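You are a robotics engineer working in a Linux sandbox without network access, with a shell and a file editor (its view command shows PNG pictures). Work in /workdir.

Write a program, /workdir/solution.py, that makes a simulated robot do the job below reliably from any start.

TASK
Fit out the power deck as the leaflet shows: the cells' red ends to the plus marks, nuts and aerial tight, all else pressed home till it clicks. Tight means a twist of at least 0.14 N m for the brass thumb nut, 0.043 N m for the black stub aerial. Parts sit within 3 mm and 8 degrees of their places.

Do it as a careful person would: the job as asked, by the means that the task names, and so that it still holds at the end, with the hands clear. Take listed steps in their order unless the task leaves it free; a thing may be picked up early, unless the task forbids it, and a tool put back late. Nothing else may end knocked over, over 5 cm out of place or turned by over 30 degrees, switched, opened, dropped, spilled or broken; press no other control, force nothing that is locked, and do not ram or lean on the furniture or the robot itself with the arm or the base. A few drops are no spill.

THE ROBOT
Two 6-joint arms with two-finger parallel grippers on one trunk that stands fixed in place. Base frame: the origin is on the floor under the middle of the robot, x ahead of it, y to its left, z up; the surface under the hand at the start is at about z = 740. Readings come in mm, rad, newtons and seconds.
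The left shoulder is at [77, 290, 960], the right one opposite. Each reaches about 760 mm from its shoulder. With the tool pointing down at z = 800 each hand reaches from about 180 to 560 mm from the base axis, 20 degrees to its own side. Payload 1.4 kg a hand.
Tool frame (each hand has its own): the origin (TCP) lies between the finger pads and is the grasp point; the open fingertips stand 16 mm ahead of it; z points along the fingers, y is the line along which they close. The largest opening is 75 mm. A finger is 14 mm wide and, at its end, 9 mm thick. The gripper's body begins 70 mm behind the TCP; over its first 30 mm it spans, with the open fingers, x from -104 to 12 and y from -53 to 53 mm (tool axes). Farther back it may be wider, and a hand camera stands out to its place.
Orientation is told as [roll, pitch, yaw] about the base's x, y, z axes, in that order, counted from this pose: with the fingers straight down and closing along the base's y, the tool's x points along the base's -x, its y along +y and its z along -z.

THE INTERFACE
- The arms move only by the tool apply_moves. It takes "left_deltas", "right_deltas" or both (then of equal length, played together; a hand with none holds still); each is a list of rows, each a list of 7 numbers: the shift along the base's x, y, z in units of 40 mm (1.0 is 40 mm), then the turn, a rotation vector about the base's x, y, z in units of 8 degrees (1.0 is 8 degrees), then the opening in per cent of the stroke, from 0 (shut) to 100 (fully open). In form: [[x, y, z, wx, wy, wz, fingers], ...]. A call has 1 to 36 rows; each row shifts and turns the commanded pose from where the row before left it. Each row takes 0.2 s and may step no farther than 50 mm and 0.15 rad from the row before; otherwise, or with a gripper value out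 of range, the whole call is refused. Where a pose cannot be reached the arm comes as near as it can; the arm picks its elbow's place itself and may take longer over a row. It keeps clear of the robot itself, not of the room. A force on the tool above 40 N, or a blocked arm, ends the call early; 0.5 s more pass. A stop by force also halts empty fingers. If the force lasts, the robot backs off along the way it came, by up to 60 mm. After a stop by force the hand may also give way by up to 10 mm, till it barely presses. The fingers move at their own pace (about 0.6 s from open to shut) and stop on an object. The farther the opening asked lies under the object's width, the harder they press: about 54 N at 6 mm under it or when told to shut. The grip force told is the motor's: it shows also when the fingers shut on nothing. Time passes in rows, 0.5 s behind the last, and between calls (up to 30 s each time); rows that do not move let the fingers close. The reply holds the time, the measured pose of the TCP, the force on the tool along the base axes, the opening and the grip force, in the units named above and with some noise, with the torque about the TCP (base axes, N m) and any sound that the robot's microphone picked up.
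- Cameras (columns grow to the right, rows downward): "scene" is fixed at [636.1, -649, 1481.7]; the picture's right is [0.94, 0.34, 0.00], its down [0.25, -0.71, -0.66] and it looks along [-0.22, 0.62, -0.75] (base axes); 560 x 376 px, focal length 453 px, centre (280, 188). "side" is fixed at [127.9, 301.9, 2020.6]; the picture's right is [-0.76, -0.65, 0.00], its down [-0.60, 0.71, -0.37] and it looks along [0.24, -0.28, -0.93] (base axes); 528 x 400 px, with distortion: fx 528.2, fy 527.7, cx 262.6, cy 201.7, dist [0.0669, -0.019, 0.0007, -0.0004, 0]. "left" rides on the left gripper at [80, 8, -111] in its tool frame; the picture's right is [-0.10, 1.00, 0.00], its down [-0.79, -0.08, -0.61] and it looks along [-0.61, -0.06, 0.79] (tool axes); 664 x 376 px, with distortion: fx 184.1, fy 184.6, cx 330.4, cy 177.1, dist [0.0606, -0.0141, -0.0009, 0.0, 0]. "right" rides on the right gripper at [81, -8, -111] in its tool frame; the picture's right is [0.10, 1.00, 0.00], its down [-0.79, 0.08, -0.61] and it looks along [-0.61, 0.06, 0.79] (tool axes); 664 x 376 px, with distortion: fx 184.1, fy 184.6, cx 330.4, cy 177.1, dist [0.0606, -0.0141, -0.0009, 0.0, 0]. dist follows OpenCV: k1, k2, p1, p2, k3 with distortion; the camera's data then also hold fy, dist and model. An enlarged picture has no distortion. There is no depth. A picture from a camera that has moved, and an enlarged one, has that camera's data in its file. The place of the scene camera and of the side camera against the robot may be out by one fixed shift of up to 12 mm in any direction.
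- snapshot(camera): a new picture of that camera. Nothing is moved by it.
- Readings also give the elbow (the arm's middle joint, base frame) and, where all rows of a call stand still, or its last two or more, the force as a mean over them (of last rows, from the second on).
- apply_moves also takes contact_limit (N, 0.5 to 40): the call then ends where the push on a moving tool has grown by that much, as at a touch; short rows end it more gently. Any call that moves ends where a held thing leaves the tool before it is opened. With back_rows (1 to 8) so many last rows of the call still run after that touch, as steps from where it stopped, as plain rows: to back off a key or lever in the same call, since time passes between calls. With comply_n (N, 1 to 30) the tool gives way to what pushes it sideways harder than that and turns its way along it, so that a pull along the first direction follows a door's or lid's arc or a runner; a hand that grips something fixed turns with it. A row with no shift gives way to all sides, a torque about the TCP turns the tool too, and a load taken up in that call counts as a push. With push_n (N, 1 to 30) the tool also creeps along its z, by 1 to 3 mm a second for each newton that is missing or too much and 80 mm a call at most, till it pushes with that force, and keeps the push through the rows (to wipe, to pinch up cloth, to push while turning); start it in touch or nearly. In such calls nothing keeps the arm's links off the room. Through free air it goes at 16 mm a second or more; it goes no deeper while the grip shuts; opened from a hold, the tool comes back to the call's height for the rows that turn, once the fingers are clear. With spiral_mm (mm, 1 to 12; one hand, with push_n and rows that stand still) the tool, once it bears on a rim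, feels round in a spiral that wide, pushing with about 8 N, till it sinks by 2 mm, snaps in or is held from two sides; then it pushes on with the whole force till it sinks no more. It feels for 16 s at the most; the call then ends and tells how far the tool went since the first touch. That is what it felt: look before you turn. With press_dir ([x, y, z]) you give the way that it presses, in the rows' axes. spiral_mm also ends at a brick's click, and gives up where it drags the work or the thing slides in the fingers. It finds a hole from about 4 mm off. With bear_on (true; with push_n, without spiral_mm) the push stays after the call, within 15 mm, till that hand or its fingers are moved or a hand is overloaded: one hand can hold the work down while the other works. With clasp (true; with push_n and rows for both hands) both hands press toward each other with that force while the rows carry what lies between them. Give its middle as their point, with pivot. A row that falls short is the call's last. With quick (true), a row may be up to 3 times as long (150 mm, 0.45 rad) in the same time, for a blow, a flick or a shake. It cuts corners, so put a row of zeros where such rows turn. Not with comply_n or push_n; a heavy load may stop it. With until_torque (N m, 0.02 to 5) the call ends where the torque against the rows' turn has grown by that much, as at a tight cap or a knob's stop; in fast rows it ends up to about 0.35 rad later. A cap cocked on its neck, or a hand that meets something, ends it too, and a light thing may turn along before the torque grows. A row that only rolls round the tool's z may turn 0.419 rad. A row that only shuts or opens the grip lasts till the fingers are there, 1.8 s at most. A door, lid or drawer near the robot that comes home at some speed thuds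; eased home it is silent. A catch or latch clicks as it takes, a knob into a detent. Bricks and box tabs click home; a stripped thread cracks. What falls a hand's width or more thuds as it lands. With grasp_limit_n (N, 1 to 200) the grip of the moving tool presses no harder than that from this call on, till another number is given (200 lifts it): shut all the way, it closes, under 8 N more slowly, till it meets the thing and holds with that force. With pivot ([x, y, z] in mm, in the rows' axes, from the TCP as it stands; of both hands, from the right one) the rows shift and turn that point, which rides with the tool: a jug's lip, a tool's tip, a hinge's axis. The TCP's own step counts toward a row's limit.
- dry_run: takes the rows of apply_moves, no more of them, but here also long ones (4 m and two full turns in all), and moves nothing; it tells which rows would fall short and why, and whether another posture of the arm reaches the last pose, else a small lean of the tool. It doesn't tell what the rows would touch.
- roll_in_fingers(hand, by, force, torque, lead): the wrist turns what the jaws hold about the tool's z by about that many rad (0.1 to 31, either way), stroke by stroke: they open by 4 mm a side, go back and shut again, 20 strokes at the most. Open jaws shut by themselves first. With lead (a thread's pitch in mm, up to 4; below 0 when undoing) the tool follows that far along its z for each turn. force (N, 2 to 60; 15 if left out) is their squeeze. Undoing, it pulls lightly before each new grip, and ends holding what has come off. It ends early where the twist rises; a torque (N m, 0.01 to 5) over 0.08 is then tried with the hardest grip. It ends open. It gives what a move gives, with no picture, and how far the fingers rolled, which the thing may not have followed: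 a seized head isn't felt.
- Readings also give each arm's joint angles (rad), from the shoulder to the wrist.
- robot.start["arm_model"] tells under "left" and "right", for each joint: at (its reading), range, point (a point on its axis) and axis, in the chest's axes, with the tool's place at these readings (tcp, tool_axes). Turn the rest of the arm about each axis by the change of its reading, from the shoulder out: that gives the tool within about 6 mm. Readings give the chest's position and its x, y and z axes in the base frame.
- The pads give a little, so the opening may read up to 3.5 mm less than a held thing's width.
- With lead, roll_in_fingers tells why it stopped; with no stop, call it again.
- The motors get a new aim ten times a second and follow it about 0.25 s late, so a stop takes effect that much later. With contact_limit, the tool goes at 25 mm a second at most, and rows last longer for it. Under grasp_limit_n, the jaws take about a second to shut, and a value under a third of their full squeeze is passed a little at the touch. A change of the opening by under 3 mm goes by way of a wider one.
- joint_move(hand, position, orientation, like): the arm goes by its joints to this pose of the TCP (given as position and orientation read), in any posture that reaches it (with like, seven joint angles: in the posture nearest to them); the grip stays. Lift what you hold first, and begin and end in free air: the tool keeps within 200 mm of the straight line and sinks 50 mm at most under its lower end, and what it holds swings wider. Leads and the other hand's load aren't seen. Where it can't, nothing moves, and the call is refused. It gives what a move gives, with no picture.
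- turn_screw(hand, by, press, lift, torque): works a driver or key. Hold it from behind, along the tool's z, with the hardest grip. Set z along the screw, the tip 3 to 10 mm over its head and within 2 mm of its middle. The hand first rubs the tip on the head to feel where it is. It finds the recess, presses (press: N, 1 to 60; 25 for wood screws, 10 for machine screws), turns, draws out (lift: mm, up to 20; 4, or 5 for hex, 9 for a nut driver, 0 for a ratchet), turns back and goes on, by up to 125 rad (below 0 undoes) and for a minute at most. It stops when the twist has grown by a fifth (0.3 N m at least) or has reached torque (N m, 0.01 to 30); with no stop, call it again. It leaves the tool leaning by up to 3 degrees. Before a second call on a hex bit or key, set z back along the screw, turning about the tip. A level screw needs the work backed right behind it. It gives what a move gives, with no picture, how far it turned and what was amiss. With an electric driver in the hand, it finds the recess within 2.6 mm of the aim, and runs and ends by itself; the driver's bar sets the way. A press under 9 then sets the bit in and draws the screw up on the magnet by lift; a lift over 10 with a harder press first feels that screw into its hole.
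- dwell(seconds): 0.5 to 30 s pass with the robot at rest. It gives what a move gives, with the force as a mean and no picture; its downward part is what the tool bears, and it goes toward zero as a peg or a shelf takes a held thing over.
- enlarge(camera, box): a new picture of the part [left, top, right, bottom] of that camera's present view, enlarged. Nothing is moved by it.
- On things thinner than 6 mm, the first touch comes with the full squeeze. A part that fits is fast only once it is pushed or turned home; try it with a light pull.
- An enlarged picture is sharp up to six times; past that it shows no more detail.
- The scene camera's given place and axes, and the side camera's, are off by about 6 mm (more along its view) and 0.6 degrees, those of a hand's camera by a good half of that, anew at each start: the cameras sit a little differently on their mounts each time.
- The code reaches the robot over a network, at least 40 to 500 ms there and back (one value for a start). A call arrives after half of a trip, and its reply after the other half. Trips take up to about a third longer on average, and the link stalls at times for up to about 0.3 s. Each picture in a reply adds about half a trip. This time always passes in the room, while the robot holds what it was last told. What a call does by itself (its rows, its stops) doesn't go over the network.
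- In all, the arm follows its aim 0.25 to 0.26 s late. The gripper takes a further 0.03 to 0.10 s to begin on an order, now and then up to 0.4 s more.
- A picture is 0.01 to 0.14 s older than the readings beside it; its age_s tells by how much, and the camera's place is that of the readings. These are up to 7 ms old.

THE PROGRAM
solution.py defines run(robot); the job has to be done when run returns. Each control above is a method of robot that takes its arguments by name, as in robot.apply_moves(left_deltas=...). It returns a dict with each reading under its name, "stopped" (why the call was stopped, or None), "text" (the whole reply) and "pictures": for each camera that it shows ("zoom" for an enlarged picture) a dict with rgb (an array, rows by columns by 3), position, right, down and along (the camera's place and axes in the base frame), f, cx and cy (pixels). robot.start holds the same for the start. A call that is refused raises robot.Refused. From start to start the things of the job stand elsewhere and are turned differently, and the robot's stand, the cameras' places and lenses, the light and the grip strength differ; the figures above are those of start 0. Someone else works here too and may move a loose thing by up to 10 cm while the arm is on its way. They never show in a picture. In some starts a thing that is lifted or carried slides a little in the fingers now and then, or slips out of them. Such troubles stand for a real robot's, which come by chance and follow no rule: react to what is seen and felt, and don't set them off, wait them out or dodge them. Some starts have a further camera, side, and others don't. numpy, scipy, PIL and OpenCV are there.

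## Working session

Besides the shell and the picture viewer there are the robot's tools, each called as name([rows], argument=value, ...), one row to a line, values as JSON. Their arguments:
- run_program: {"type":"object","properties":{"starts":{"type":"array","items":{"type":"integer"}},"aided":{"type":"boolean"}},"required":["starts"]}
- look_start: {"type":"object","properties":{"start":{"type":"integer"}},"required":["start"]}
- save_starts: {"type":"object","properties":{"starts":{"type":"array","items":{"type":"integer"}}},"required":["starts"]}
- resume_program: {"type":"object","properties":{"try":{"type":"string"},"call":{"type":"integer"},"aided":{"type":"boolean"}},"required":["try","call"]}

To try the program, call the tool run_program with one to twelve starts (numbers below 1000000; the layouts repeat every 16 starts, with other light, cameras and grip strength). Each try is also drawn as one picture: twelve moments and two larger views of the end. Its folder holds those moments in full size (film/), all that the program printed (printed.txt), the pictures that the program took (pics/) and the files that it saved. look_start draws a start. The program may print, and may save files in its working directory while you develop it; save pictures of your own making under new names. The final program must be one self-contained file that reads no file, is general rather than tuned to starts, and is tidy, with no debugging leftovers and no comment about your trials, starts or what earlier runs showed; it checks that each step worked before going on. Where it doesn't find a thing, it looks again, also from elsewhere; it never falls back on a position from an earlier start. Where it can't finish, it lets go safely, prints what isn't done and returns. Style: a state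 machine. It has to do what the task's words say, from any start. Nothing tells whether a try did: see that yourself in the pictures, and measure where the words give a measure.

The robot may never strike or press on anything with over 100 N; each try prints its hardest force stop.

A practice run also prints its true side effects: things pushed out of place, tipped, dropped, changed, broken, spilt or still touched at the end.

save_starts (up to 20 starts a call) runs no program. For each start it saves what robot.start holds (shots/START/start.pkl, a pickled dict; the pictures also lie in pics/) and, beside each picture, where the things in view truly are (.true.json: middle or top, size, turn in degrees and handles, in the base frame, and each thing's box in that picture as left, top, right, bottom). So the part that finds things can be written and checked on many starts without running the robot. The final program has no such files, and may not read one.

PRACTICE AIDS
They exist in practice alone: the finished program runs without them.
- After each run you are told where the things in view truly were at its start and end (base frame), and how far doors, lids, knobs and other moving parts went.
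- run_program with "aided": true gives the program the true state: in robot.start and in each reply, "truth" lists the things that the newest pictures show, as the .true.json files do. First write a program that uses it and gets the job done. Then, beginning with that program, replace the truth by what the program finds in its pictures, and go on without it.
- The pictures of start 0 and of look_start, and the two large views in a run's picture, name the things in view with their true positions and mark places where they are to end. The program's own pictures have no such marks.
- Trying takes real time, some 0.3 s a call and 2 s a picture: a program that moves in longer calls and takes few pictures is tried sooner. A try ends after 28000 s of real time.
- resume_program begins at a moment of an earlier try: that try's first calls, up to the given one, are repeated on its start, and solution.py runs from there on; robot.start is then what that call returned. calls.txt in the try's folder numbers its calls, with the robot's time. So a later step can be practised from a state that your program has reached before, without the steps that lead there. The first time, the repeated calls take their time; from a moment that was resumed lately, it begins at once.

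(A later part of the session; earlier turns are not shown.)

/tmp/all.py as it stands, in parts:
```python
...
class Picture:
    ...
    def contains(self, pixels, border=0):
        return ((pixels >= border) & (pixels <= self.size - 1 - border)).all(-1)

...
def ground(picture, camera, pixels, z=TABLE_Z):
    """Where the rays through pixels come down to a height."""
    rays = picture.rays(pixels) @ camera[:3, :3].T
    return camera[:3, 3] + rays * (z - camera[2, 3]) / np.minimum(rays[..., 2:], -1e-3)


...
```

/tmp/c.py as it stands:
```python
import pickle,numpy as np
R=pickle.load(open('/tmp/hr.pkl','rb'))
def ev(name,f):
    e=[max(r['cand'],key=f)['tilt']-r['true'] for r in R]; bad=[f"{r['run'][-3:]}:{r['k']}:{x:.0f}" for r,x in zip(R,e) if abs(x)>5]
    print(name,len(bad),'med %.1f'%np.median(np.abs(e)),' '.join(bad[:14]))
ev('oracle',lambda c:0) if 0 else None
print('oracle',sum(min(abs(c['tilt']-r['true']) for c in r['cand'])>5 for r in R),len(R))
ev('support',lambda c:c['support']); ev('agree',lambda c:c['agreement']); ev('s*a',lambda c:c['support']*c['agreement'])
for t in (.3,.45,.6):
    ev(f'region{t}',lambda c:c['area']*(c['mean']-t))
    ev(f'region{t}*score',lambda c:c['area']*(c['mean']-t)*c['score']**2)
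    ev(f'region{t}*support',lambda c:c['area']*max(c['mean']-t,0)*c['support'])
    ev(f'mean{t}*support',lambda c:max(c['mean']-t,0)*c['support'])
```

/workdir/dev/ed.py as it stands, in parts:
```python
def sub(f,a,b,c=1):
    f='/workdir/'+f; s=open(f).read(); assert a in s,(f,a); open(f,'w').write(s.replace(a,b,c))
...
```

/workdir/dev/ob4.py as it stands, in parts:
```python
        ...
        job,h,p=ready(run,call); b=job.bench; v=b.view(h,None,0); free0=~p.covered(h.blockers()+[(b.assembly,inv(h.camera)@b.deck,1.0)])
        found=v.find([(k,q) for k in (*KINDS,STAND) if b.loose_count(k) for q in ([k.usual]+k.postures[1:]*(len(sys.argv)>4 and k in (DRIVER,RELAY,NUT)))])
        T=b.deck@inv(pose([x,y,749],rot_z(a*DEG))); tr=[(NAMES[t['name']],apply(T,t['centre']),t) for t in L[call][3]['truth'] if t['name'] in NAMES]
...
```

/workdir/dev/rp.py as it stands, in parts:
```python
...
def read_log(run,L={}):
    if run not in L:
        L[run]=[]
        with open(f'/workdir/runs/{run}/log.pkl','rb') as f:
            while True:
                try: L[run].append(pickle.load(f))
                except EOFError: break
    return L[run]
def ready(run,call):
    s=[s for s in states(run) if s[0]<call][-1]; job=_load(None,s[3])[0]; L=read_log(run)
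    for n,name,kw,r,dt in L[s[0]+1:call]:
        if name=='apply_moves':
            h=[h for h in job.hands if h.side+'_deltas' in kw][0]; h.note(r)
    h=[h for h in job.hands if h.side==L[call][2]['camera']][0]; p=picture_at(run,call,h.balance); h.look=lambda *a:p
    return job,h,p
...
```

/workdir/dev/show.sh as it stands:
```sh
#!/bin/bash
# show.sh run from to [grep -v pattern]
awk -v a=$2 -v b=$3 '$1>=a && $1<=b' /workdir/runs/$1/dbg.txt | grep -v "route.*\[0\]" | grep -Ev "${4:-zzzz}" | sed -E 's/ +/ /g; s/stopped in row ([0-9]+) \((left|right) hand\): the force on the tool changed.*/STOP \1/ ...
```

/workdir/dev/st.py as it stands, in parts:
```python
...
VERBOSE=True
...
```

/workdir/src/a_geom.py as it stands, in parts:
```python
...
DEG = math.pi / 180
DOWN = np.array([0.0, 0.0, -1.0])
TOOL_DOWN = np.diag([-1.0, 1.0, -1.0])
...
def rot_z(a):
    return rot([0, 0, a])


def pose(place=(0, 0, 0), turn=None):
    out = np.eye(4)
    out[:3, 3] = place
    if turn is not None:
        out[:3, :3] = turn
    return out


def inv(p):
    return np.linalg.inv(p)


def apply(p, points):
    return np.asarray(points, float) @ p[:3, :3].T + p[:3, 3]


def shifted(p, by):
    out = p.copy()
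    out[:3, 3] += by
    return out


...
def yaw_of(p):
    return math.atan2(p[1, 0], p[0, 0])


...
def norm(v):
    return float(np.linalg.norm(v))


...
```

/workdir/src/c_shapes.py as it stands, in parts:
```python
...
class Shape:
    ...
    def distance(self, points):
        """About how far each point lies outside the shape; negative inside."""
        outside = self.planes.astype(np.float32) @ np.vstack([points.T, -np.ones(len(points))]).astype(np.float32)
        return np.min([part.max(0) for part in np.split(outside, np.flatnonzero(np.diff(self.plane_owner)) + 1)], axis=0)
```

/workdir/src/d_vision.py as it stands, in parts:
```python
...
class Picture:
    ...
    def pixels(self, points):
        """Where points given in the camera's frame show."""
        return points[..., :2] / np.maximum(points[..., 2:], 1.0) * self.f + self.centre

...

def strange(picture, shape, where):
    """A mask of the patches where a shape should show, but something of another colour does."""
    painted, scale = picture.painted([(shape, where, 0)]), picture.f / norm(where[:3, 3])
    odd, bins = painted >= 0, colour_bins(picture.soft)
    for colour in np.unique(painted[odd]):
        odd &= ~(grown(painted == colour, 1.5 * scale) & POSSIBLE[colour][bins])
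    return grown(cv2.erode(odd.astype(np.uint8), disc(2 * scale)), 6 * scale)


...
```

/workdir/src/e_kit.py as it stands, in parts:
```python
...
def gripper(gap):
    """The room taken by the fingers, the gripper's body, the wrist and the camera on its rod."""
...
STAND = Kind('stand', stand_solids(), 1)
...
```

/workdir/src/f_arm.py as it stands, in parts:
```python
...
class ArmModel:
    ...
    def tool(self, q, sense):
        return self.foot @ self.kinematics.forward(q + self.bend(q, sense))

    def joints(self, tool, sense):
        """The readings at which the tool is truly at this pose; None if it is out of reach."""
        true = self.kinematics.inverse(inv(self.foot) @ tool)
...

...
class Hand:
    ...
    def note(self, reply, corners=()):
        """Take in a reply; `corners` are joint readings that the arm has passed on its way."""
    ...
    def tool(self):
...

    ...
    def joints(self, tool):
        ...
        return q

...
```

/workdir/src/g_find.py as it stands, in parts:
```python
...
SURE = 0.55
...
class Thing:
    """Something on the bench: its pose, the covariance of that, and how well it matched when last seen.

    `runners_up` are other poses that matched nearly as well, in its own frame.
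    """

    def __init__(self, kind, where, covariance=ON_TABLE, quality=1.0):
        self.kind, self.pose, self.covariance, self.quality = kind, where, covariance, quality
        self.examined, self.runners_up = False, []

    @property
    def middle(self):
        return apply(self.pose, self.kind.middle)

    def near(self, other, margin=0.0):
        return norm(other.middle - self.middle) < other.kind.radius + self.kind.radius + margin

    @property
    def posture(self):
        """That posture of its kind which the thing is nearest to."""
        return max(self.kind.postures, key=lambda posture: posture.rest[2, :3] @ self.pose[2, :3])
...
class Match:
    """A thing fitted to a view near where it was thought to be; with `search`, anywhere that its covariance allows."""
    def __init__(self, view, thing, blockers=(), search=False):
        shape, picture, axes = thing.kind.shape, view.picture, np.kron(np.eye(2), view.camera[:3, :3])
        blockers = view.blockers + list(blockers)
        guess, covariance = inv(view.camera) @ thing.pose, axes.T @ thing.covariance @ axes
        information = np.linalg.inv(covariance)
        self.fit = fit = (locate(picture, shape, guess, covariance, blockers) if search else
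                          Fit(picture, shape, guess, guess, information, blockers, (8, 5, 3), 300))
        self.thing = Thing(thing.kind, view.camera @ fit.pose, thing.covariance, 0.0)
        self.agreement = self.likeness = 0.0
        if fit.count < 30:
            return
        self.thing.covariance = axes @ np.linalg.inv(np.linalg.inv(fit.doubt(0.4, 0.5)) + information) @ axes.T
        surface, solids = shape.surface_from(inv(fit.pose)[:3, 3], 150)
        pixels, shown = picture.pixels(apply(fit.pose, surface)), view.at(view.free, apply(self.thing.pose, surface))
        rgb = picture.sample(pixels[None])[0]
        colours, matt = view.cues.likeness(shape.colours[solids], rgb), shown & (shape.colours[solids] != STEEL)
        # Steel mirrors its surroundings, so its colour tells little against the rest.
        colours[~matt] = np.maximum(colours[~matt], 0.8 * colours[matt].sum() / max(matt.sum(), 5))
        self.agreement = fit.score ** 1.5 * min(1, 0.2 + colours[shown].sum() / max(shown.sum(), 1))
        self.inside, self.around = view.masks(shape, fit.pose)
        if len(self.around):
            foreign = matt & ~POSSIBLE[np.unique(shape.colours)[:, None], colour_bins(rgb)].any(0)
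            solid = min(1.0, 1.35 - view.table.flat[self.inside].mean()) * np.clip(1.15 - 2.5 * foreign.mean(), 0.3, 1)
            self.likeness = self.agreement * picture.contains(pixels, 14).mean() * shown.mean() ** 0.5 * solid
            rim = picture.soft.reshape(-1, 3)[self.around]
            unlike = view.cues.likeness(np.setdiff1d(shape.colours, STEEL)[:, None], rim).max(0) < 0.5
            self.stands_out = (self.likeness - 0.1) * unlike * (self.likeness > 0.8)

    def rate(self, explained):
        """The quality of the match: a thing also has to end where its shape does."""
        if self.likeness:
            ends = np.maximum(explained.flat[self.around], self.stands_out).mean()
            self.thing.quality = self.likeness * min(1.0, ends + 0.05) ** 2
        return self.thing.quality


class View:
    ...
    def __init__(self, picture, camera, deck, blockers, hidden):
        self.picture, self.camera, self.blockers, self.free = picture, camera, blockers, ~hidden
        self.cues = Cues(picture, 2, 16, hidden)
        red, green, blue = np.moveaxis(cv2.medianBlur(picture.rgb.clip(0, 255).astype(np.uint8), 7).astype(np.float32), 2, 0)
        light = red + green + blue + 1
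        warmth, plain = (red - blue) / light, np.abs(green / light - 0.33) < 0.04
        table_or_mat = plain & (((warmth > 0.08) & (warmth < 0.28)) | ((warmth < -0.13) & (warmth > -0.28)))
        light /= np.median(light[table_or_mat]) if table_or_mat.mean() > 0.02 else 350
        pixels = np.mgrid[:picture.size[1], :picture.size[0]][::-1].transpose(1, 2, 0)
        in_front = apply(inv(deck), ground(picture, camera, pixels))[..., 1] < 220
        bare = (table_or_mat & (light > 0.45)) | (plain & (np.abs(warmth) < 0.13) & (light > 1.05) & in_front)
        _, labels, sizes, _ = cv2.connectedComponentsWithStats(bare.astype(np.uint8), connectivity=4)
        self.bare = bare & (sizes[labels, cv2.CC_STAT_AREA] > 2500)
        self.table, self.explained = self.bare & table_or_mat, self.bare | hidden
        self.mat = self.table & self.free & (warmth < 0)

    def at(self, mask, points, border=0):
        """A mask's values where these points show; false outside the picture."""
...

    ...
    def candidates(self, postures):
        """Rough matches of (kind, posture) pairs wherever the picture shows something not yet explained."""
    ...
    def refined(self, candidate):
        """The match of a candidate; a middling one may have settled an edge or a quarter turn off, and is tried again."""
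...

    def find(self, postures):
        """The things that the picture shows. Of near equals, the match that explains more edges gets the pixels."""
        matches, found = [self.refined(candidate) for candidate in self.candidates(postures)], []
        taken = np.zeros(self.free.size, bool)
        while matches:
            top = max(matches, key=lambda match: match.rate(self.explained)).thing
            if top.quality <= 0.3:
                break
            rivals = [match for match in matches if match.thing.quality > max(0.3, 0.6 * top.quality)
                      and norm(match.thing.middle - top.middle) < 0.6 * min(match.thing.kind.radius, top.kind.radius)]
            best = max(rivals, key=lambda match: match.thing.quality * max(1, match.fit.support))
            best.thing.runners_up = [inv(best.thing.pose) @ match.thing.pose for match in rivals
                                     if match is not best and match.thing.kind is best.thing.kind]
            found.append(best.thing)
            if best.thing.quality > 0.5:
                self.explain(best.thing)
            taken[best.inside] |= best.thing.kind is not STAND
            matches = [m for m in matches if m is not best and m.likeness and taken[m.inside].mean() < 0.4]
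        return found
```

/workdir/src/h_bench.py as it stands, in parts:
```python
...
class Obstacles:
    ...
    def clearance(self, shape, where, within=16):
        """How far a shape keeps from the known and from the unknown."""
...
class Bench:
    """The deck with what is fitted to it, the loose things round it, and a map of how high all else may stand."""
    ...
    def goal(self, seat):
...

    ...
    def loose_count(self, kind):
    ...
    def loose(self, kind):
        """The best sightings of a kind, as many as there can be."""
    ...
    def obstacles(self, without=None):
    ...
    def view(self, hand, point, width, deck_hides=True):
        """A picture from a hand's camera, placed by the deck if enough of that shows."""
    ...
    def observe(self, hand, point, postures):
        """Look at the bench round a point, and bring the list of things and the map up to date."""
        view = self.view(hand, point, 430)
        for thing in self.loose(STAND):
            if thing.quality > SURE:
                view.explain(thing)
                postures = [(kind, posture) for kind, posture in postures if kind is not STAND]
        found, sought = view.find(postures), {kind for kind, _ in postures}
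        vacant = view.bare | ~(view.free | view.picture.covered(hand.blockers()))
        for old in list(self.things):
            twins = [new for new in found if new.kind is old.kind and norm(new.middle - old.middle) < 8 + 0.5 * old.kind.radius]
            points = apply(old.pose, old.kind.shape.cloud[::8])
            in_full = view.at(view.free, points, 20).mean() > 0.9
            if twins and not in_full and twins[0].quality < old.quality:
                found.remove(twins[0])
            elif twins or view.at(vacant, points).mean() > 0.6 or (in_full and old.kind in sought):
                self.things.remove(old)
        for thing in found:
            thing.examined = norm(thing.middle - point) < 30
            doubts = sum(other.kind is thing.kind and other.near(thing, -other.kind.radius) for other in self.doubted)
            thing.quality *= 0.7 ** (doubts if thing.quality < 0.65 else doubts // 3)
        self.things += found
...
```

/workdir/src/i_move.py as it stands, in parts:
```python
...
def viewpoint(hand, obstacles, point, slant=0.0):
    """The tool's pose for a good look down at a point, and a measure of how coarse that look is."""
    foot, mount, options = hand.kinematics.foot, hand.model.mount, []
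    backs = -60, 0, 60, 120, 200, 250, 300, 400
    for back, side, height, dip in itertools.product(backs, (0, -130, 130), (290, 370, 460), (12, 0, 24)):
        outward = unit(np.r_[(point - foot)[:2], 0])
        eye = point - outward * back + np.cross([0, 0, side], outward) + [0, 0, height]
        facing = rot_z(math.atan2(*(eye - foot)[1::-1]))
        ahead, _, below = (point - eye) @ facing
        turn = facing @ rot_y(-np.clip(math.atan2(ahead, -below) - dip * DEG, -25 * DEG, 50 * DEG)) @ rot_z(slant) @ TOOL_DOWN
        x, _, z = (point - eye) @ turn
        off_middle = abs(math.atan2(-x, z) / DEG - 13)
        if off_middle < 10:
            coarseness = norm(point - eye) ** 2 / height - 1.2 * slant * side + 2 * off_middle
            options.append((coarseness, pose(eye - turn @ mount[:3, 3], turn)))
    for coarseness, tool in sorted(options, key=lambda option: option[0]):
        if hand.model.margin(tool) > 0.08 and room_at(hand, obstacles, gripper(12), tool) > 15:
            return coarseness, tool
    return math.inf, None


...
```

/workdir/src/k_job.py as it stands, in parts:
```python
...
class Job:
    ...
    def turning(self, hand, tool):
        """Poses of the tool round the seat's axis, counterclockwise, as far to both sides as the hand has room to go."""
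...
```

View /workdir/pics/m.png

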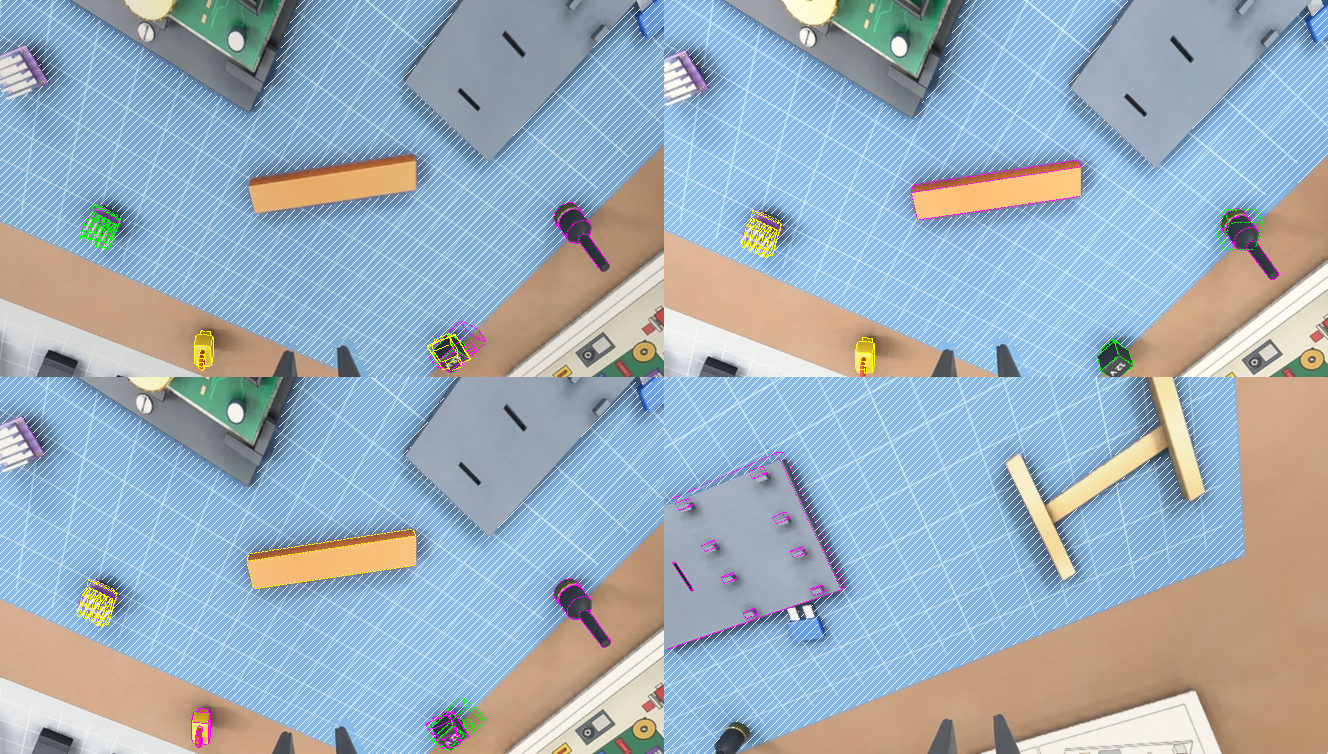

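```bash
cd /workdir; export OPENBLAS_NUM_THREADS=1; (SRC=old/src_025 timeout 560 python3 dev/ob4.py 025 6 /tmp/base025.pkl > /tmp/base025.txt 2>&1 &) ; grep -n "SRC\|src" dev/ob2.py | head -3
cat > /tmp/e1.py <<'EOF'
exec(open('/workdir/dev/ed.py').read())
sub('src/g_find.py', """        self.agreement = self.likeness = 0.0
""", """        self.agreement = self.likeness = self.credit = 0.0
""")
sub('src/g_find.py', """            self.thing.quality = self.likeness * min(1.0, ends + 0.05) ** 2
""", """            self.thing.quality = max(self.credit, self.likeness * min(1.0, ends + 0.05) ** 2)
""")
sub('src/g_find.py', """        table_or_mat = plain & (((warmth > 0.08) & (warmth < 0.28)) | ((warmth < -0.13) & (warmth > -0.28)))
""", """        table_or_mat = patches(plain & (warmth > 0.08) & (warmth < 0.28), 7000) | (plain & (warmth < -0.13) & (warmth > -0.28))
""")
sub('src/g_find.py', """        bare = (table_or_mat & (light > 0.45)) | (plain & (np.abs(warmth) < 0.13) & (light > 1.05) & in_front)
        _, labels, sizes, _ = cv2.connectedComponentsWithStats(bare.astype(np.uint8), connectivity=4)
        self.bare = bare & (sizes[labels, cv2.CC_STAT_AREA] > 2500)
""", """        self.bare = patches((table_or_mat & (light > 0.45)) | (plain & (np.abs(warmth) < 0.13) & (light > 1.05) & in_front), 2500)
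""")
sub('src/d_vision.py', """def strange(picture, shape, where):
""", """def patches(mask, area):
    \"\"\"Those patches of a mask that are larger than an area; one cut by the picture's border may be smaller.\"\"\"
    _, labels, sizes, _ = cv2.connectedComponentsWithStats(mask.astype(np.uint8), connectivity=4)
    limits = np.full(len(sizes), area)
    limits[np.r_[labels[[0, -1]].ravel(), labels[:, [0, -1]].ravel()]] = min(area, 2500)
    return mask & (sizes[:, cv2.CC_STAT_AREA] > limits)[labels]


def strange(picture, shape, where):
""")
sub('src/g_find.py', """    def find(self, postures):
        \"\"\"The things that the picture shows. Of near equals, the match that explains more edges gets the pixels.\"\"\"
        matches, found = [self.refined(candidate) for candidate in self.candidates(postures)], []
""", """    def followed(self, thing):
        \"\"\"The match of a thing that was seen well before. Glare may rob it of its colour, so its edges can vouch for it.\"\"\"
        match = Match(self, Thing(thing.kind, thing.pose), search=True)
        if match.fit.score > 0.8 and match.fit.count > 100:
            match.credit = min(thing.quality, match.fit.score ** 2)
        return match

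    def find(self, postures, known):
        \"\"\"The things that the picture shows. Of near equals, the match that explains more edges gets the pixels.\"\"\"
        matches, found = [self.refined(candidate) for candidate in self.candidates(postures)], []
        sure = [match.thing for match in matches if match.rate(self.explained) > SURE]
        matches += [self.followed(thing) for thing in known if not any(thing.is_twin(other) for other in sure)
                    and self.at(self.free, apply(thing.pose, thing.kind.shape.corners)).mean() > 0.6]
""")
sub('src/g_find.py', """    @property
    def posture(self):
""", """    def is_twin(self, other):
        return other.kind is self.kind and norm(other.middle - self.middle) < 8 + 0.5 * self.kind.radius

    @property
    def posture(self):
""")
sub('src/h_bench.py', """        found, sought = view.find(postures), {kind for kind, _ in postures}
""", """        sought = {kind for kind, _ in postures}
        found = view.find(postures, [thing for kind in sought for thing in self.loose(kind) if thing.quality > SURE])
""")
sub('src/h_bench.py', """            twins = [new for new in found if new.kind is old.kind and norm(new.middle - old.middle) < 8 + 0.5 * old.kind.radius]
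""", """            twins = [new for new in found if old.is_twin(new)]
""")
sub('src/h_bench.py', "twins[0].quality < old.quality:", "twins[0].quality <= old.quality:")
sub('src/i_move.py', """            options.append((coarseness, pose(eye""", """            coarseness += 700 * abs(slant) * max(0, 0.6 - math.hypot(back, side) / height)
            options.append((coarseness, pose(eye""")
sub('src/i_move.py', """    \"\"\"The tool's pose for a good look down at a point, and a measure of how coarse that look is.\"\"\"
""", """    \"\"\"The tool's pose for a good look down at a point, from one side if slanted, and how coarse that look is.\"\"\"
""")
EOF
python3 /tmp/e1.py; sed -i 's/KINDS,STAND) if b.loose_count(k) for q in (\[k.usual\]+k.postures\[1:\]\*(len(sys.argv)>4 and k in (DRIVER,RELAY,NUT)))\])/KINDS,STAND) if b.loose_count(k) for q in ([k.usual]+k.postures[1:]*(len(sys.argv)>4 and k in (DRIVER,RELAY,NUT)))],*([[]] if "SRC" not in os.environ else []))/' dev/ob4.py; timeout 560 python3 dev/ob4.py 025 6 /tmp/new025.pkl; cat /tmp/base025.txt
```

```text
71 122 mean 0.858 <=.55: {'thumb nut': 1, 'driver': 1} wrong way {'driver': 1} false [('relay', 0.6, '025_start412', 676), ('relay', 0.79, '025_start447', 68), ('relay', 0.61, '025_start459', 523)] cpu 298
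{'board': 0.77, 'thumb nut': 0.84, 'cell': 0.89, 'driver': 0.79, 'red fuse': 0.95, 'aerial': 0.9, 'blue fuse': 0.95, 'relay': 0.96, 'clamp': 0.84, 'receiver': 0.82, 'arming link': 0.82, 'charger': 0.85}
```

```bash
cd /workdir; sleep 20; cat /tmp/base025.txt; ls -la /tmp/*025*; ps aux | grep ob4 | head -3; head -5 dev/ob2.py
```

```text
71 122 mean 0.848 <=.55: {'thumb nut': 1, 'driver': 1, 'clamp': 3} wrong way {'driver': 1} false [('relay', 0.6, '025_start412', 676), ('relay', 0.79, '025_start447', 68), ('relay', 0.61, '025_start459', 523)] cpu 301
{'board': 0.77, 'thumb nut': 0.84, 'cell': 0.89, 'driver': 0.79, 'red fuse': 0.95, 'aerial': 0.9, 'blue fuse': 0.95, 'relay': 0.96, 'clamp': 0.73, 'receiver': 0.82, 'arming link': 0.82, 'charger': 0.85}
-rw-r--r-- 1 agent agent 4508 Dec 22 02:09 /tmp/base025.pkl
-rw-r--r-- 1 agent agent  421 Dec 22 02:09 /tmp/base025.txt
-rw-r--r-- 1 agent agent 4508 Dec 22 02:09 /tmp/new025.pkl
agent     7573  0.0  0.0   4320  2640 ?        S    02:10   0:00 grep ob4
# detection benchmark on a run's observations: ob2.py prefix part nparts every
exec(open('/workdir/dev/rp.py').read().split("if __name__")[0]); VERBOSE=False; cv2.setNumThreads(1); import copy
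NAMES={'green main board':BOARD,'brass thumb nut':NUT,'teal round cell':CELL,'orange cell clamp':CLAMP,'finned motor driver':DRIVER,'green charger module':CHARGER,'red fuse':RED_FUSE,'blue fuse':BLUE_FUSE,'black relay':RELAY,'grey radio receiver':RECEIVER,'black stub aerial':AERIAL,'yellow arming link':LINK}
DK={n:(380,40,-90) for n in range(16)}; DK.update({0:(380,-60,-90),6:(330,-110,-90),9:(380,-110,-90),12:(346,262,-45),**{k:(330,-10,-90) for k in (3,4,10,11,15)}})
def pick(v,matches,power=0):
```

```bash
cd /workdir; export OPENBLAS_NUM_THREADS=1; cat > dev/rq.py <<'EOF'
# replay Bench.observe: rq.py run:call ... ; MOVE=1 displaces all known things by 40 mm first
exec(open('/workdir/dev/rp.py').read().split("if __name__")[0]); VERBOSE=False
for a in sys.argv[1:]:
    run,call=a.split(':'); job,h,p=ready(run,int(call)); b=job.bench
    show=lambda: [(t.kind.name,round(float(t.quality),2),*apply(inv(b.deck),t.middle)[:2].round().astype(int).tolist()) for t in b.things if t.kind is not STAND and p.contains(p.pixels(apply(inv(h.camera),t.middle)))]
    if os.environ.get('MOVE'):
        for t in b.things:
            if t.kind is not STAND: t.pose=shifted(t.pose,[30,-30,0])
    print(a,'before',show()); t0=_time.process_time()
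    b.observe(h,ground(p,h.camera,p.size/2),[(k,q) for k,q in job.postures if b.loose_count(k)]); print('   after',show(),'cpu %.1f'%(_time.process_time()-t0))
EOF
python3 dev/rq.py 025_start412:482 025_start412:498 025_start412:490 025_start412:546 025_start412:88; MOVE=1 python3 dev/rq.py 025_start412:482 025_start412:498 025_start412:490 025_start412:86 025_start412:88 025_start412:80
```

```text
025_start412:482 before [('clamp', 0.92, 136, 110), ('driver', 0.9, 168, -47), ('driver', 0.81, 226, 4), ('aerial', 0.91, 81, 246), ('blue fuse', 0.9, -9, 198), ('arming link', 0.77, 281, 89), ('relay', 0.98, 193, 248)]
   after [('driver', 0.9, 168, -47), ('blue fuse', 0.9, -9, 198), ('arming link', 0.77, 281, 89), ('relay', 0.98, 193, 248), ('clamp', 0.92, 136, 111), ('aerial', 0.89, 80, 245), ('driver', 0.81, 227, 4)] cpu 4.9
025_start412:498 before [('blue fuse', 0.9, -9, 198), ('receiver', 0.39, -43, 168)]
   after [('blue fuse', 0.79, -11, 198)] cpu 2.0
025_start412:490 before [('driver', 0.9, 168, -47), ('charger', 0.87, 175, -102), ('blue fuse', 0.9, -9, 198)]
   after [('blue fuse', 0.9, -9, 198), ('driver', 0.92, 167, -48), ('charger', 0.92, 174, -103)] cpu 2.1
025_start412:546 before [('red fuse', 1.0, -162, -16)]
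   after [('red fuse', 0.99, -162, -16)] cpu 0.8
025_start412:88 before [('board', 0.84, -195, 193), ('cell', 0.86, 1, 242), ('blue fuse', 0.84, -10, 198), ('thumb nut', 0.85, -102, 124)]
   after [('thumb nut', 0.85, -101, 125), ('blue fuse', 0.84, -10, 199), ('board', 0.82, -195, 195), ('cell', 0.75, 1, 242)] cpu 5.0
025_start412:482 before [('clamp', 0.92, 178, 109), ('driver', 0.9, 210, -48), ('driver', 0.81, 269, 3), ('aerial', 0.91, 123, 245), ('blue fuse', 0.9, 34, 197)]
   after [('aerial', 0.89, 80, 245), ('relay', 0.83, 192, 247), ('driver', 0.81, 227, 4), ('clamp', 0.75, 138, 110), ('arming link', 0.71, 281, 90), ('driver', 0.32, 168, -48)] cpu 7.3
025_start412:498 before [('blue fuse', 0.9, 34, 197), ('receiver', 0.39, 0, 167)]
   after [('blue fuse', 0.45, -11, 198)] cpu 1.9
025_start412:490 before [('driver', 0.9, 210, -48), ('charger', 0.87, 217, -103), ('blue fuse', 0.9, 34, 197), ('receiver', 0.39, 0, 167)]
   after [('driver', 0.9, 210, -48), ('driver', 0.92, 167, -48), ('charger', 0.92, 174, -103), ('blue fuse', 0.47, -9, 197)] cpu 3.2
025_start412:86 before []
   after [('cell', 0.97, 301, 161), ('arming link', 0.84, 284, 81), ('relay', 0.83, 196, 235)] cpu 7.6
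025_start412:88 before [('board', 0.84, -153, 192), ('cell', 0.86, 44, 241), ('thumb nut', 0.85, -59, 123)]
   after [('cell', 0.86, 44, 241), ('thumb nut', 0.85, -100, 125), ('board', 0.82, -195, 195), ('cell', 0.75, 1, 242), ('blue fuse', 0.46, -10, 199)] cpu 7.0
025_start412:80 before []
   after [('charger', 0.85, 175, -102), ('driver', 0.79, 226, 4), ('driver', 0.32, 171, -44)] cpu 4.2
```

```bash
cd /workdir; export OPENBLAS_NUM_THREADS=1; W=170 dev/show.sh 025_start506 60 330 'sight|route|push|stroke' | head -60; echo; W=220 dev/show.sh 025_start459 190 260 'sight|route|push'; cat dev/tr.py | head -20
```

```text
62 observe right [120. 75. -9.] [('driver', 0.95), ('cell', 0.88), ('driver', 0.81)]
64 observe right [185. 330. -9.] [('arming link', 0.89)]
64 == choose t 187.9 cpu 57
67 observe left [-61.85 249.58 6.27] [('clamp', 0.99), ('aerial', 0.89), ('board', 0.75)]
67 plan board left tilt 22.5 cost 2.84 seat [46. 19. 8.] width 45.7 [ 17.92 -29. 14.45] 0.3 rank None up [0. 0. 1.] 
69 close 0.78 0.94 [-1.06 0.11 0.79 0.15 -0.43 -0. ] lowest 10.57
75 pick miss [-0.46 0.2 0.93] touch False False gap 44.3 [-1.99 0.7 0.62]
78 held 0.7 0.94 [-0.15 -0.1 0.29 0.1 -0.24 -0.09] 44.3 False
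78 align [-0.02 0.94 9.56 -0.25 0.1 -0.04] [0. 0.]
82 held 0.69 0.94 [-0.01 0.02 -0.02 -0. 0.03 0. ] 44.3 False
82 align [-0.17 0.16 -0.23 -0.09 0.27 0.1 ] [0. 0.]
89 at [-0.5 0.66 0.58] [-0.04 0.05 0.17] F [-3.3 4.4 8.2] lag [ 0.31 -0.95 -3.24]
90 pressed False 0.97 [-0.8 0.1 9.9]
94 result board 0.71 [0.05 0.4 1.54] [-0.04 -0.19 0.01] False
95 board 0.92 1553 [ 0.4 -0.24 0.42 0.15 0.02 0.01] [0.55 0.18]
95 == choose t 237.7 cpu 70
97 observe left [-209.49 -112.1 0.71] [('thumb nut', 1.0), ('cell', 0.87), ('receiver', 0.83)]
97 plan thumb nut left tilt 0.0 cost 0.38 seat [-6. 0. 9.7] width 22.2 [-0. 0. 28.] 0.3 rank None up [-0. 0. 1.] 
99 close 0.72 0.93 [ 0.13 -1.02 -0.06 -0.01 0.84 8.31] lowest -0.12
107 pick miss [-0.08 0.33 0.41] touch False False gap 20.2 [-0.22 -0.2 0.2 ]
110 held 0.56 0.83 [-0.11 -0.11 0.51 0.03 0. -0.02] 20.2 False
119 held 0.52 0.8 [-0.1 0.02 0.26 -0.08 0. -0. ] 20.2 False
119 gauge [13.9 -0.5 -1.11] 0 [-0.6 1.6 5. ]
122 held 0.55 0.85 [-0.66 -0.12 1.22 0. 0. -0.03] 20.2 True
122 align [-0.49 -0.9 -1.58 0.08 0.12 0.17] [0. 0.]
125 held 0.62 0.88 [-0.36 -0.01 0.64 0.02 0. -0.02] 20.2 True
125 align [-0.03 -0.33 -1.01 0.09 0.16 0.17] [0. 0.]
132 at [-0.76 0.76 4.49] [-0.02 -0.13 0.3 ] F [-1.4 1.2 4.8] lag [-0.57 0.08 -2.53]
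133 span 30 13
134 first [1.59 1.74 3.95] [ 0.8 -2.5 1.6] [0.05 0.04 0.07]
138 result thumb nut 0.57 [-0.02 -0.25 3.8 ] [-0.29 0.77 -0.11] False
181 tighten twist 0.305 0.15 T [0.14 0.16 0.12] F [-2.2 -0.5 1.5]
182 tighten twist 0.330 0.2 T [0.06 0.02 0.19] F [-1.4 0.9 -0.5]
183 tighten twist 0.415 0.33 T [-0.05 -0.1 0.37] F [ 0.3 -0.1 2.3]
184 tighten twist 0.449 0.28 T [0.24 0.08 0.23] F [ 2.5 -1.3 3. ]
185 tighten twist 0.406 0.26 T [0.15 0.05 0.24] F [-1.1 1.8 1.3]
186 tighten twist 0.180 0.1 T [0.01 0. 0.14] F [-2.1 1.3 1.5]
187 tighten twist 0.389 0.31 T [-0.07 -0.03 0.36] F [-2.8 3.2 1.6]
188 tighten twist 0.529 0.44 T [0.08 0.04 0.47] F [ 0.2 -0.3 3.2]
192 result thumb nut 0.64 [ 0. -0.33 0.13] [ 1.1 -0.74 -0.05] True
193 board 0.92 1415 [ 0.42 0.49 0.33 -0.07 0.04 -0.01] [0.54 0.69]
193 == choose t 460.4 cpu 84
195 observe left [ 29.78 -119.66 0.08] [('thumb nut', 0.67)]
195 plan thumb nut right tilt 0.0 cost 0.37 seat [98. 0. 9.7] width 22.2 [ 0. -0. 28.] 0.3 rank None up [-0.14 0.07 0.99] 
198 close 0.0 0.08 [15.94 -7.46 7.67 0.79 1.08 -2.07] lowest 7.76
198 == choose t 480.3 cpu 88
201 observe right [ 31.35 -119.2 0.72] [('thumb nut', 0.92)]
201 plan thumb nut right tilt 0.0 cost 1.27 seat [98. 0. 9.7] width 22.2 [ 0. -0. 28.] 0.3 rank None up [-0. -0. 1.] 
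204 close 0.06 0.4 [20.49 5.3 6.13 -1.88 1.25 0.69] lowest 5.97
204 rivals [np.float64(0.03)]
204 == choose t 506.9 cpu 94
207 observe right [ 30.25 -119.98 0.09] [('thumb nut', 0.93)]
207 plan thumb nut left tilt 0.0 cost 2.38 seat [98. 0. 9.7] width 22.2 [-0. 0. 28.] 0.3 rank None up [ 0. -0. 1.] 
210 close 0.05 0.39 [15.73 20.14 4.79 -0.78 2.24 -0.04] lowest 4.6
210 rivals [np.float64(0.03)]
210 == choose t 533.2 cpu 100
213 observe left [ 30.39 -119.45 0.08] [('thumb nut', 0.51)]
215 observe left [ 30. -85. -9.] [('thumb nut', 0.55)]
217 observe left [ 31.3 -119.82 0.67] [('thumb nut', 0.47)]
219 observe left [ 15. -15. -9.] [('thumb nut', 0.2)]

193 result thumb nut 0.74 [ 0.04 -0.11 4.72] [0.1 0.8 0.14] False
200 stroke 0 29 twist 0.048 T [0.16 0.08 0.08] F [ 0.9 -3.7 0.4] [1.88 0.25 0.31] 20.7
204 stroke 1 29 twist 0.068 T [ 0.02 -0.05 0.05] F [-1.7 -1.7 4.2] [2.59 0.6 0.01] 20.4
208 stroke 2 29 twist 0.090 T [-0.11 -0.01 0.02] F [-1.6 -2.3 4.8] [3.8 1. 0.34] 20.7
212 stroke 3 29 twist 0.121 T [-0.08 0.08 0.04] F [-0.6 -0.9 4.2] [2.21 0.9 0.67] 20.5
216 stroke 4 29 twist 0.048 T [-0.09 0.02 0. ] F [-0.3 -1.7 4. ] [ 1.08 0.27 -0.75] 20.9
220 stroke 5 29 twist 0.046 T [-0.15 -0.02 0.04] F [-1.6 -1.4 3. ] [ 2.58 0.77 -0.01] 20.7
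224 stroke 6 29 twist 0.072 T [0.15 0.09 0.06] F [ 1.3 -3.3 1.1] [1.78 0.46 0.12] 21.0
228 stroke 7 29 twist 0.074 T [-0.1 -0.05 0.04] F [-2.4 -1.6 4.3] [2.41 0.59 0.06] 20.5
235 result thumb nut 0.71 [ 0.36 -0.09 -0.11] [-0.31 -0.4 -0.35] False
243 said stopped in row 1 (left hand): the force on the tool passed its limit at 40 N (the readings 
243 TROUBLE Trouble('stopped in row 1 (left hand): the force on the tool passed its limit at 40 N (the readings are from after the stop); the commanded pose is now the measured one')
247 result thumb nut 0.73 [0.47 0.17 0.24] [-0.42 -0.52 -0.29] False
256 stroke 0 29 twist 0.051 T [0.09 0.08 0.05] F [ 1.9 -2.1 0.5] [ 0.57 0.35 -0.22] 20.2
260 stroke 1 29 twist 0.291 T [0.02 0.04 0.18] F [ 1. -2.5 0.5] [ 0.42 -0.26 -0.07] 20.8
import sys; sys.path.insert(0,'/workdir/dev')
from data import *
cs=calls(sys.argv[1]); last={}
for n,name,kw,r,dt in cs[int(sys.argv[2]):int(sys.argv[3])+1]:
    if name!='enlarge' and n: continue
    tr=r.get('truth') or []; tr=tr['things'] if isinstance(tr,dict) else tr
    s=' ; '.join('%s %s y%.0f t%s z%s'%(t['name'].split()[-1][:5],[round(x) for x in t['centre']],t['yaw'],t.get('tilt'),[round(x) for x in t['foot_top_z']]) for t in tr if any(w in t['name'] for w in sys.argv[4:]))
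    if s!=last and s: print(n,s.replace(', ',' ')); last=s
```

```bash
cd /workdir; export OPENBLAS_NUM_THREADS=1; cat dev/c.py; python3 dev/c.py 025_start459 224 256 | cut -c1-260; grep -n "foot\|points\[0\]" src/b_kin.py
```

```text
import sys; sys.path.insert(0,'/workdir/dev')
from data import *
np.set_printoptions(precision=2,suppress=True,linewidth=200)
cs=calls(sys.argv[1])
for n,name,kw,r,dt in cs[int(sys.argv[2]):int(sys.argv[3])+1]:
    if name=='enlarge': print(n,'pic'); continue
    side='left' if 'left_deltas' in kw else 'right'; rows=np.array(kw[side+'_deltas'])
    print(n,side[0],len(rows),'d',rows[:,:3].sum(0)*40,'open %.0f'%(rows[-1,6]*.75),{k:v for k,v in kw.items() if 'deltas' not in k and k!='press_dir'},'->',r[side+'_position'],'F',r[side+'_contact_force'],'gap',r[side+'_finger_gap'],r[side+'_grip_force'],(r['stopped'] or '')[:70],r.get('heard',''))
224 l 28 d [ 2.04 -0.03 -0.15] open 0 {} -> [330.0, -3.0, 787.1] F [1.3, -3.3, 1.1] gap 21.0 27.5  
225 l 1 d [0. 0. 0.] open 29 {'grasp_limit_n': 200} -> [331.2, -3.6, 787.6] F [-0.5, 0.6, 0.8] gap 28.7 0.1  
226 l 28 d [-2.28  0.26 -0.49] open 29 {} -> [329.1, -0.5, 786.0] F [0.4, -0.4, -1.2] gap 28.7 0.0  
227 l 1 d [0. 0. 0.] open 0 {'grasp_limit_n': 30} -> [329.4, -1.1, 786.5] F [0.3, 0.8, -0.3] gap 20.7 29.1  
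228 l 28 d [ 2.31 -0.03  0.23] open 0 {} -> [329.4, -2.9, 786.9] F [-2.4, -1.6, 4.3] gap 20.5 29.3  
229 l 1 d [0. 0. 0.] open 29 {'grasp_limit_n': 200} -> [329.9, -4.0, 787.5] F [-0.3, -0.1, 0.6] gap 28.6 0.1  
230 l 28 d [-2.45 -0.21  0.05] open 29 {} -> [336.9, 3.7, 785.5] F [5.1, 1.8, 2.7] gap 28.6 0.2  
231 l 1 d [0. 0. 0.] open 0 {'grasp_limit_n': 30} -> [332.9, 7.0, 785.1] F [2.1, 1.7, 0.6] gap 14.3 27.8  
232 l 2 d [ 3.68  9.51 -1.87] open 0 {} -> [333.4, 8.7, 785.0] F [2.1, -1.9, 0.3] gap 14.3 27.6  
233 l 1 d [0. 0. 0.] open 21 {'grasp_limit_n': 200} -> [336.0, 8.0, 785.4] F [0.3, 0.4, 0.4] gap 21.2 0.1  
234 l 3 d [ 0.07  0.21 17.22] open 21 {} -> [333.3, 9.6, 800.8] F [-0.4, 0.0, -0.8] gap 21.3 0.1  
235 pic
236 l 24 d [-2.27 -9.77  4.72] open 29 {} -> [330.3, -1.6, 806.8] F [-2.0, 2.1, 1.0] gap 29.0 0.1  
237 pic
238 l 3 d [ -1.17  -0.98 -18.88] open 29 {} -> [329.5, -2.4, 789.6] F [0.0, -0.4, 0.5] gap 29.0 0.1  
239 l 1 d [0. 0. 0.] open 29 {'grasp_limit_n': 200} -> [329.3, -2.3, 789.5] F [-0.6, 0.6, -0.2] gap 29.0 0.2  
240 l 15 d [-1.05 -0.31 -1.39] open 29 {} -> [336.4, 3.1, 784.7] F [3.6, 0.9, 0.0] gap 29.0 0.1  
241 l 1 d [0. 0. 0.] open 0 {'grasp_limit_n': 30} -> [333.7, 9.1, 784.6] F [5.3, 1.8, -0.2] gap 7.6 2.5  
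242 l 2 d [ 5.33 12.76 -2.11] open 0 {} -> [333.6, 12.1, 784.4] F [-1.7, 1.7, -0.6] gap 0.0 48.5  
243 l 1 d [0. 0. 0.] open 7 {'grasp_limit_n': 200} -> [333.2, 12.7, 785.5] F [2.1, -0.4, 3.1] gap 14.4 0.1 stopped in row 1 (left hand): the force on the tool passed its limit a 
244 l 1 d [ 0.14 -0.    0.34] open 7 {} -> [332.0, 13.9, 785.1] F [0.8, 0.0, 1.7] gap 5.9 0.2  
245 l 1 d [0. 0. 0.] open 13 {'grasp_limit_n': 200} -> [332.2, 13.5, 785.2] F [-1.0, 1.6, 1.4] gap 13.8 0.1  
246 l 3 d [ 0.52  0.02 17.79] open 13 {} -> [332.6, 13.1, 802.6] F [0.1, 0.0, -0.9] gap 13.7 0.0  
247 pic
248 l 24 d [ -3.   -15.31   3.32] open 29 {} -> [330.5, -2.1, 806.7] F [-0.5, 1.9, -1.3] gap 29.4 0.1  
249 pic
250 l 3 d [ -1.23  -1.29 -17.99] open 29 {} -> [330.1, -2.6, 788.9] F [-0.8, 1.2, 0.9] gap 29.4 0.1  
251 l 1 d [-0.16 -0.63  0.07] open 29 {} -> [330.2, -2.9, 789.2] F [-1.0, 0.9, 0.8] gap 29.4 0.0  
252 l 1 d [-0.23 -0.46 -0.11] open 29 {} -> [330.1, -3.9, 788.9] F [-1.0, 0.9, 0.3] gap 29.4 0.1  
253 l 1 d [0. 0. 0.] open 29 {'grasp_limit_n': 200} -> [330.1, -3.9, 788.9] F [0.2, 1.3, 0.1] gap 29.4 0.1  
254 l 15 d [-0.91  0.97 -1.54] open 29 {} -> [328.7, -2.7, 785.7] F [-0.4, 2.0, -0.2] gap 29.4 0.0  
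255 l 1 d [0. 0. 0.] open 0 {'grasp_limit_n': 30} -> [328.8, -3.2, 786.2] F [-0.8, -0.3, -0.5] gap 20.9 28.5  
256 l 28 d [ 2.4  -0.23  0.14] open 0 {} -> [330.1, -4.5, 787.7] F [1.9, -2.1, 0.5] gap 20.2 28.2  
28:        self.foot = np.r_[self.points[0, :2], 0.0]
47:        wrist = apply(tool, self.wrist_in_tool) - self.foot
53:        shoulder, elbow, knuckle = ((p - self.foot)[[0, 2]] for p in self.points[1:4])
```

```bash
cd /workdir; export OPENBLAS_NUM_THREADS=1; grep -n "Thread\|thread" src/e_kit.py; cat > /tmp/t.py <<'EOF'
exec(open('/workdir/dev/rp.py').read().split("if __name__")[0]); VERBOSE=False
run='025_start459'
job,h,p=ready(run,237); move=job.move; kind=job.part.kind; b=job.bench
grips=[pose(move.goal[:3, 3] + [0, 0, kind.thread.height + 16], rot_z(yaw) @ TOOL_DOWN) for yaw in (0, 0.8, -0.8)]
tools=max((job.turning(h,g) for g in grips),key=lambda t:min(len(t),22)); ob=b.obstacles(); sh=gripper(29)
for t in tools:
    d=sh.distance(apply(inv(t),ob.known)); k=d.argmin()
    print(round(yaw_of(inv(b.deck)@t)/DEG),'q6 %.2f'%h.joints(t)[5],[round(ob.clearance(sh,shifted(t,z*DOWN))[0],1) for z in (-3,0,2,4)],apply(inv(b.deck),ob.known[k]))
L=read_log(run)
for n in (238,239,240,241,242):
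    h.note(L[n][3]); print(n,apply(inv(b.deck),h.tool[:3,3])-apply(inv(b.deck),tools[0][:3,3]),round(yaw_of(inv(b.deck)@h.tool)/DEG),h.q[5])
print(apply(inv(b.deck),tools[0][:3,3]))
EOF
python3 /tmp/t.py
```

```text
149:    def __init__(self, name, solids, fold, pinches=(), floor=0.0, entry=7.0, caught=None, button=None, thread=None,
151:        self.name, self.shape, self.fold, self.thread = name, Shape(solids, 0.8), fold, thread
164:        return self is not BOARD and not self.thread
201:class Thread:
203:    squeeze in newtons as the threads meet and for the last turn, and the twist in N m that is asked for."""
224:           thread=Thread(22.2, 11.8, 12, 200, 0.14))
237:              thread=Thread(13.8, 14.5, 8, 38, 0.043))
110 q6 -1.85 [np.float64(4.9), np.float64(2.1), np.float64(1.9), np.float64(0.9)] [-29.94  -8.76  19.64]
118 q6 -1.70 [np.float64(4.9), np.float64(1.9), np.float64(1.8), np.float64(0.9)] [-29.94  -8.76  19.64]
126 q6 -1.56 [np.float64(4.9), np.float64(1.9), np.float64(1.0), np.float64(0.4)] [-29.94  -8.76  19.64]
134 q6 -1.43 [np.float64(4.9), np.float64(2.2), np.float64(2.2), np.float64(0.9)] [-29.5  -10.24  19.6 ]
142 q6 -1.29 [np.float64(4.9), np.float64(2.9), np.float64(2.8), np.float64(0.8)] [-29.5  -15.16  19.6 ]
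151 q6 -1.15 [np.float64(5.0), np.float64(4.8), np.float64(2.8), np.float64(0.8)] [ 8.73 23.23 16.77]
159 q6 -1.02 [np.float64(6.7), np.float64(4.8), np.float64(2.8), np.float64(0.8)] [ 8.73 23.23 16.77]
167 q6 -0.89 [np.float64(7.8), np.float64(4.8), np.float64(2.8), np.float64(0.8)] [ 8.73 23.23 16.77]
175 q6 -0.76 [np.float64(7.8), np.float64(4.8), np.float64(2.8), np.float64(0.8)] [ 1.52 22.41 16.77]
-177 q6 -0.63 [np.float64(7.8), np.float64(4.8), np.float64(2.8), np.float64(0.8)] [ 1.52 22.41 16.77]
-169 q6 -0.50 [np.float64(7.8), np.float64(4.8), np.float64(2.8), np.float64(0.8)] [ 1.52 22.41 16.77]
-161 q6 -0.37 [np.float64(7.7), np.float64(4.8), np.float64(2.8), np.float64(1.1)] [-4.13 28.88 16.75]
-153 q6 -0.25 [np.float64(5.4), np.float64(4.8), np.float64(3.7), np.float64(3.7)] [-5.28 22.88 16.75]
-145 q6 -0.12 [np.float64(5.0), np.float64(3.9), np.float64(3.9), np.float64(3.9)] [-29.5  17.   19.6]
-137 q6 0.01 [np.float64(5.0), np.float64(2.0), np.float64(1.9), np.float64(1.9)] [-29.5   12.41  19.6 ]
-129 q6 0.13 [np.float64(5.0), np.float64(2.0), np.float64(1.2), np.float64(1.2)] [-29.5   10.12  19.6 ]
-121 q6 0.26 [np.float64(5.0), np.float64(2.0), np.float64(1.6), np.float64(0.9)] [-30.33   8.2   19.6 ]
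-113 q6 0.39 [np.float64(5.0), np.float64(2.1), np.float64(1.9), np.float64(0.9)] [-29.5   10.12  19.6 ]
-105 q6 0.51 [np.float64(5.0), np.float64(2.0), np.float64(1.9), np.float64(0.9)] [-29.5   10.12  19.6 ]
-97 q6 0.64 [np.float64(4.9), np.float64(2.0), np.float64(1.1), np.float64(0.9)] [-30.33   8.2   19.6 ]
-89 q6 0.77 [np.float64(4.9), np.float64(1.9), np.float64(1.0), np.float64(0.9)] [-29.94  -8.76  19.64]
-81 q6 0.90 [np.float64(4.9), np.float64(1.9), np.float64(1.4), np.float64(0.9)] [-29.94  -8.76  19.64]
-73 q6 1.04 [np.float64(4.9), np.float64(2.0), np.float64(1.9), np.float64(0.9)] [-29.94  -8.76  19.64]
-65 q6 1.17 [np.float64(4.9), np.float64(2.0), np.float64(1.9), np.float64(0.9)] [-29.94  -8.76  19.64]
-57 q6 1.30 [np.float64(4.9), np.float64(1.9), np.float64(1.4), np.float64(0.7)] [-29.94  -8.76  19.64]
-49 q6 1.44 [np.float64(4.9), np.float64(2.0), np.float64(1.0), np.float64(0.9)] [-29.5  -10.24  19.6 ]
-41 q6 1.58 [np.float64(4.9), np.float64(2.4), np.float64(2.4), np.float64(0.8)] [-29.95 -13.26  19.64]
-33 q6 1.72 [np.float64(4.9), np.float64(4.1), np.float64(2.8), np.float64(0.8)] [-29.5  -17.61  19.6 ]
-25 q6 1.87 [np.float64(5.9), np.float64(4.8), np.float64(2.8), np.float64(0.8)] [ 8.73 23.23 16.77]
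238 [-1.79  1.12  0.51] -137 0.005950607852509338
239 [-1.92  0.89  0.3 ] -137 0.006135924520089306
240 [-6.81  7.96 -3.27] -26 1.8443563586617526
241 [-12.78   5.23  -3.38] -25 1.8608893528654717
242 [-15.72   5.19  -3.47] -25 1.8510469986726046
[-6.   0.  37.5]
```

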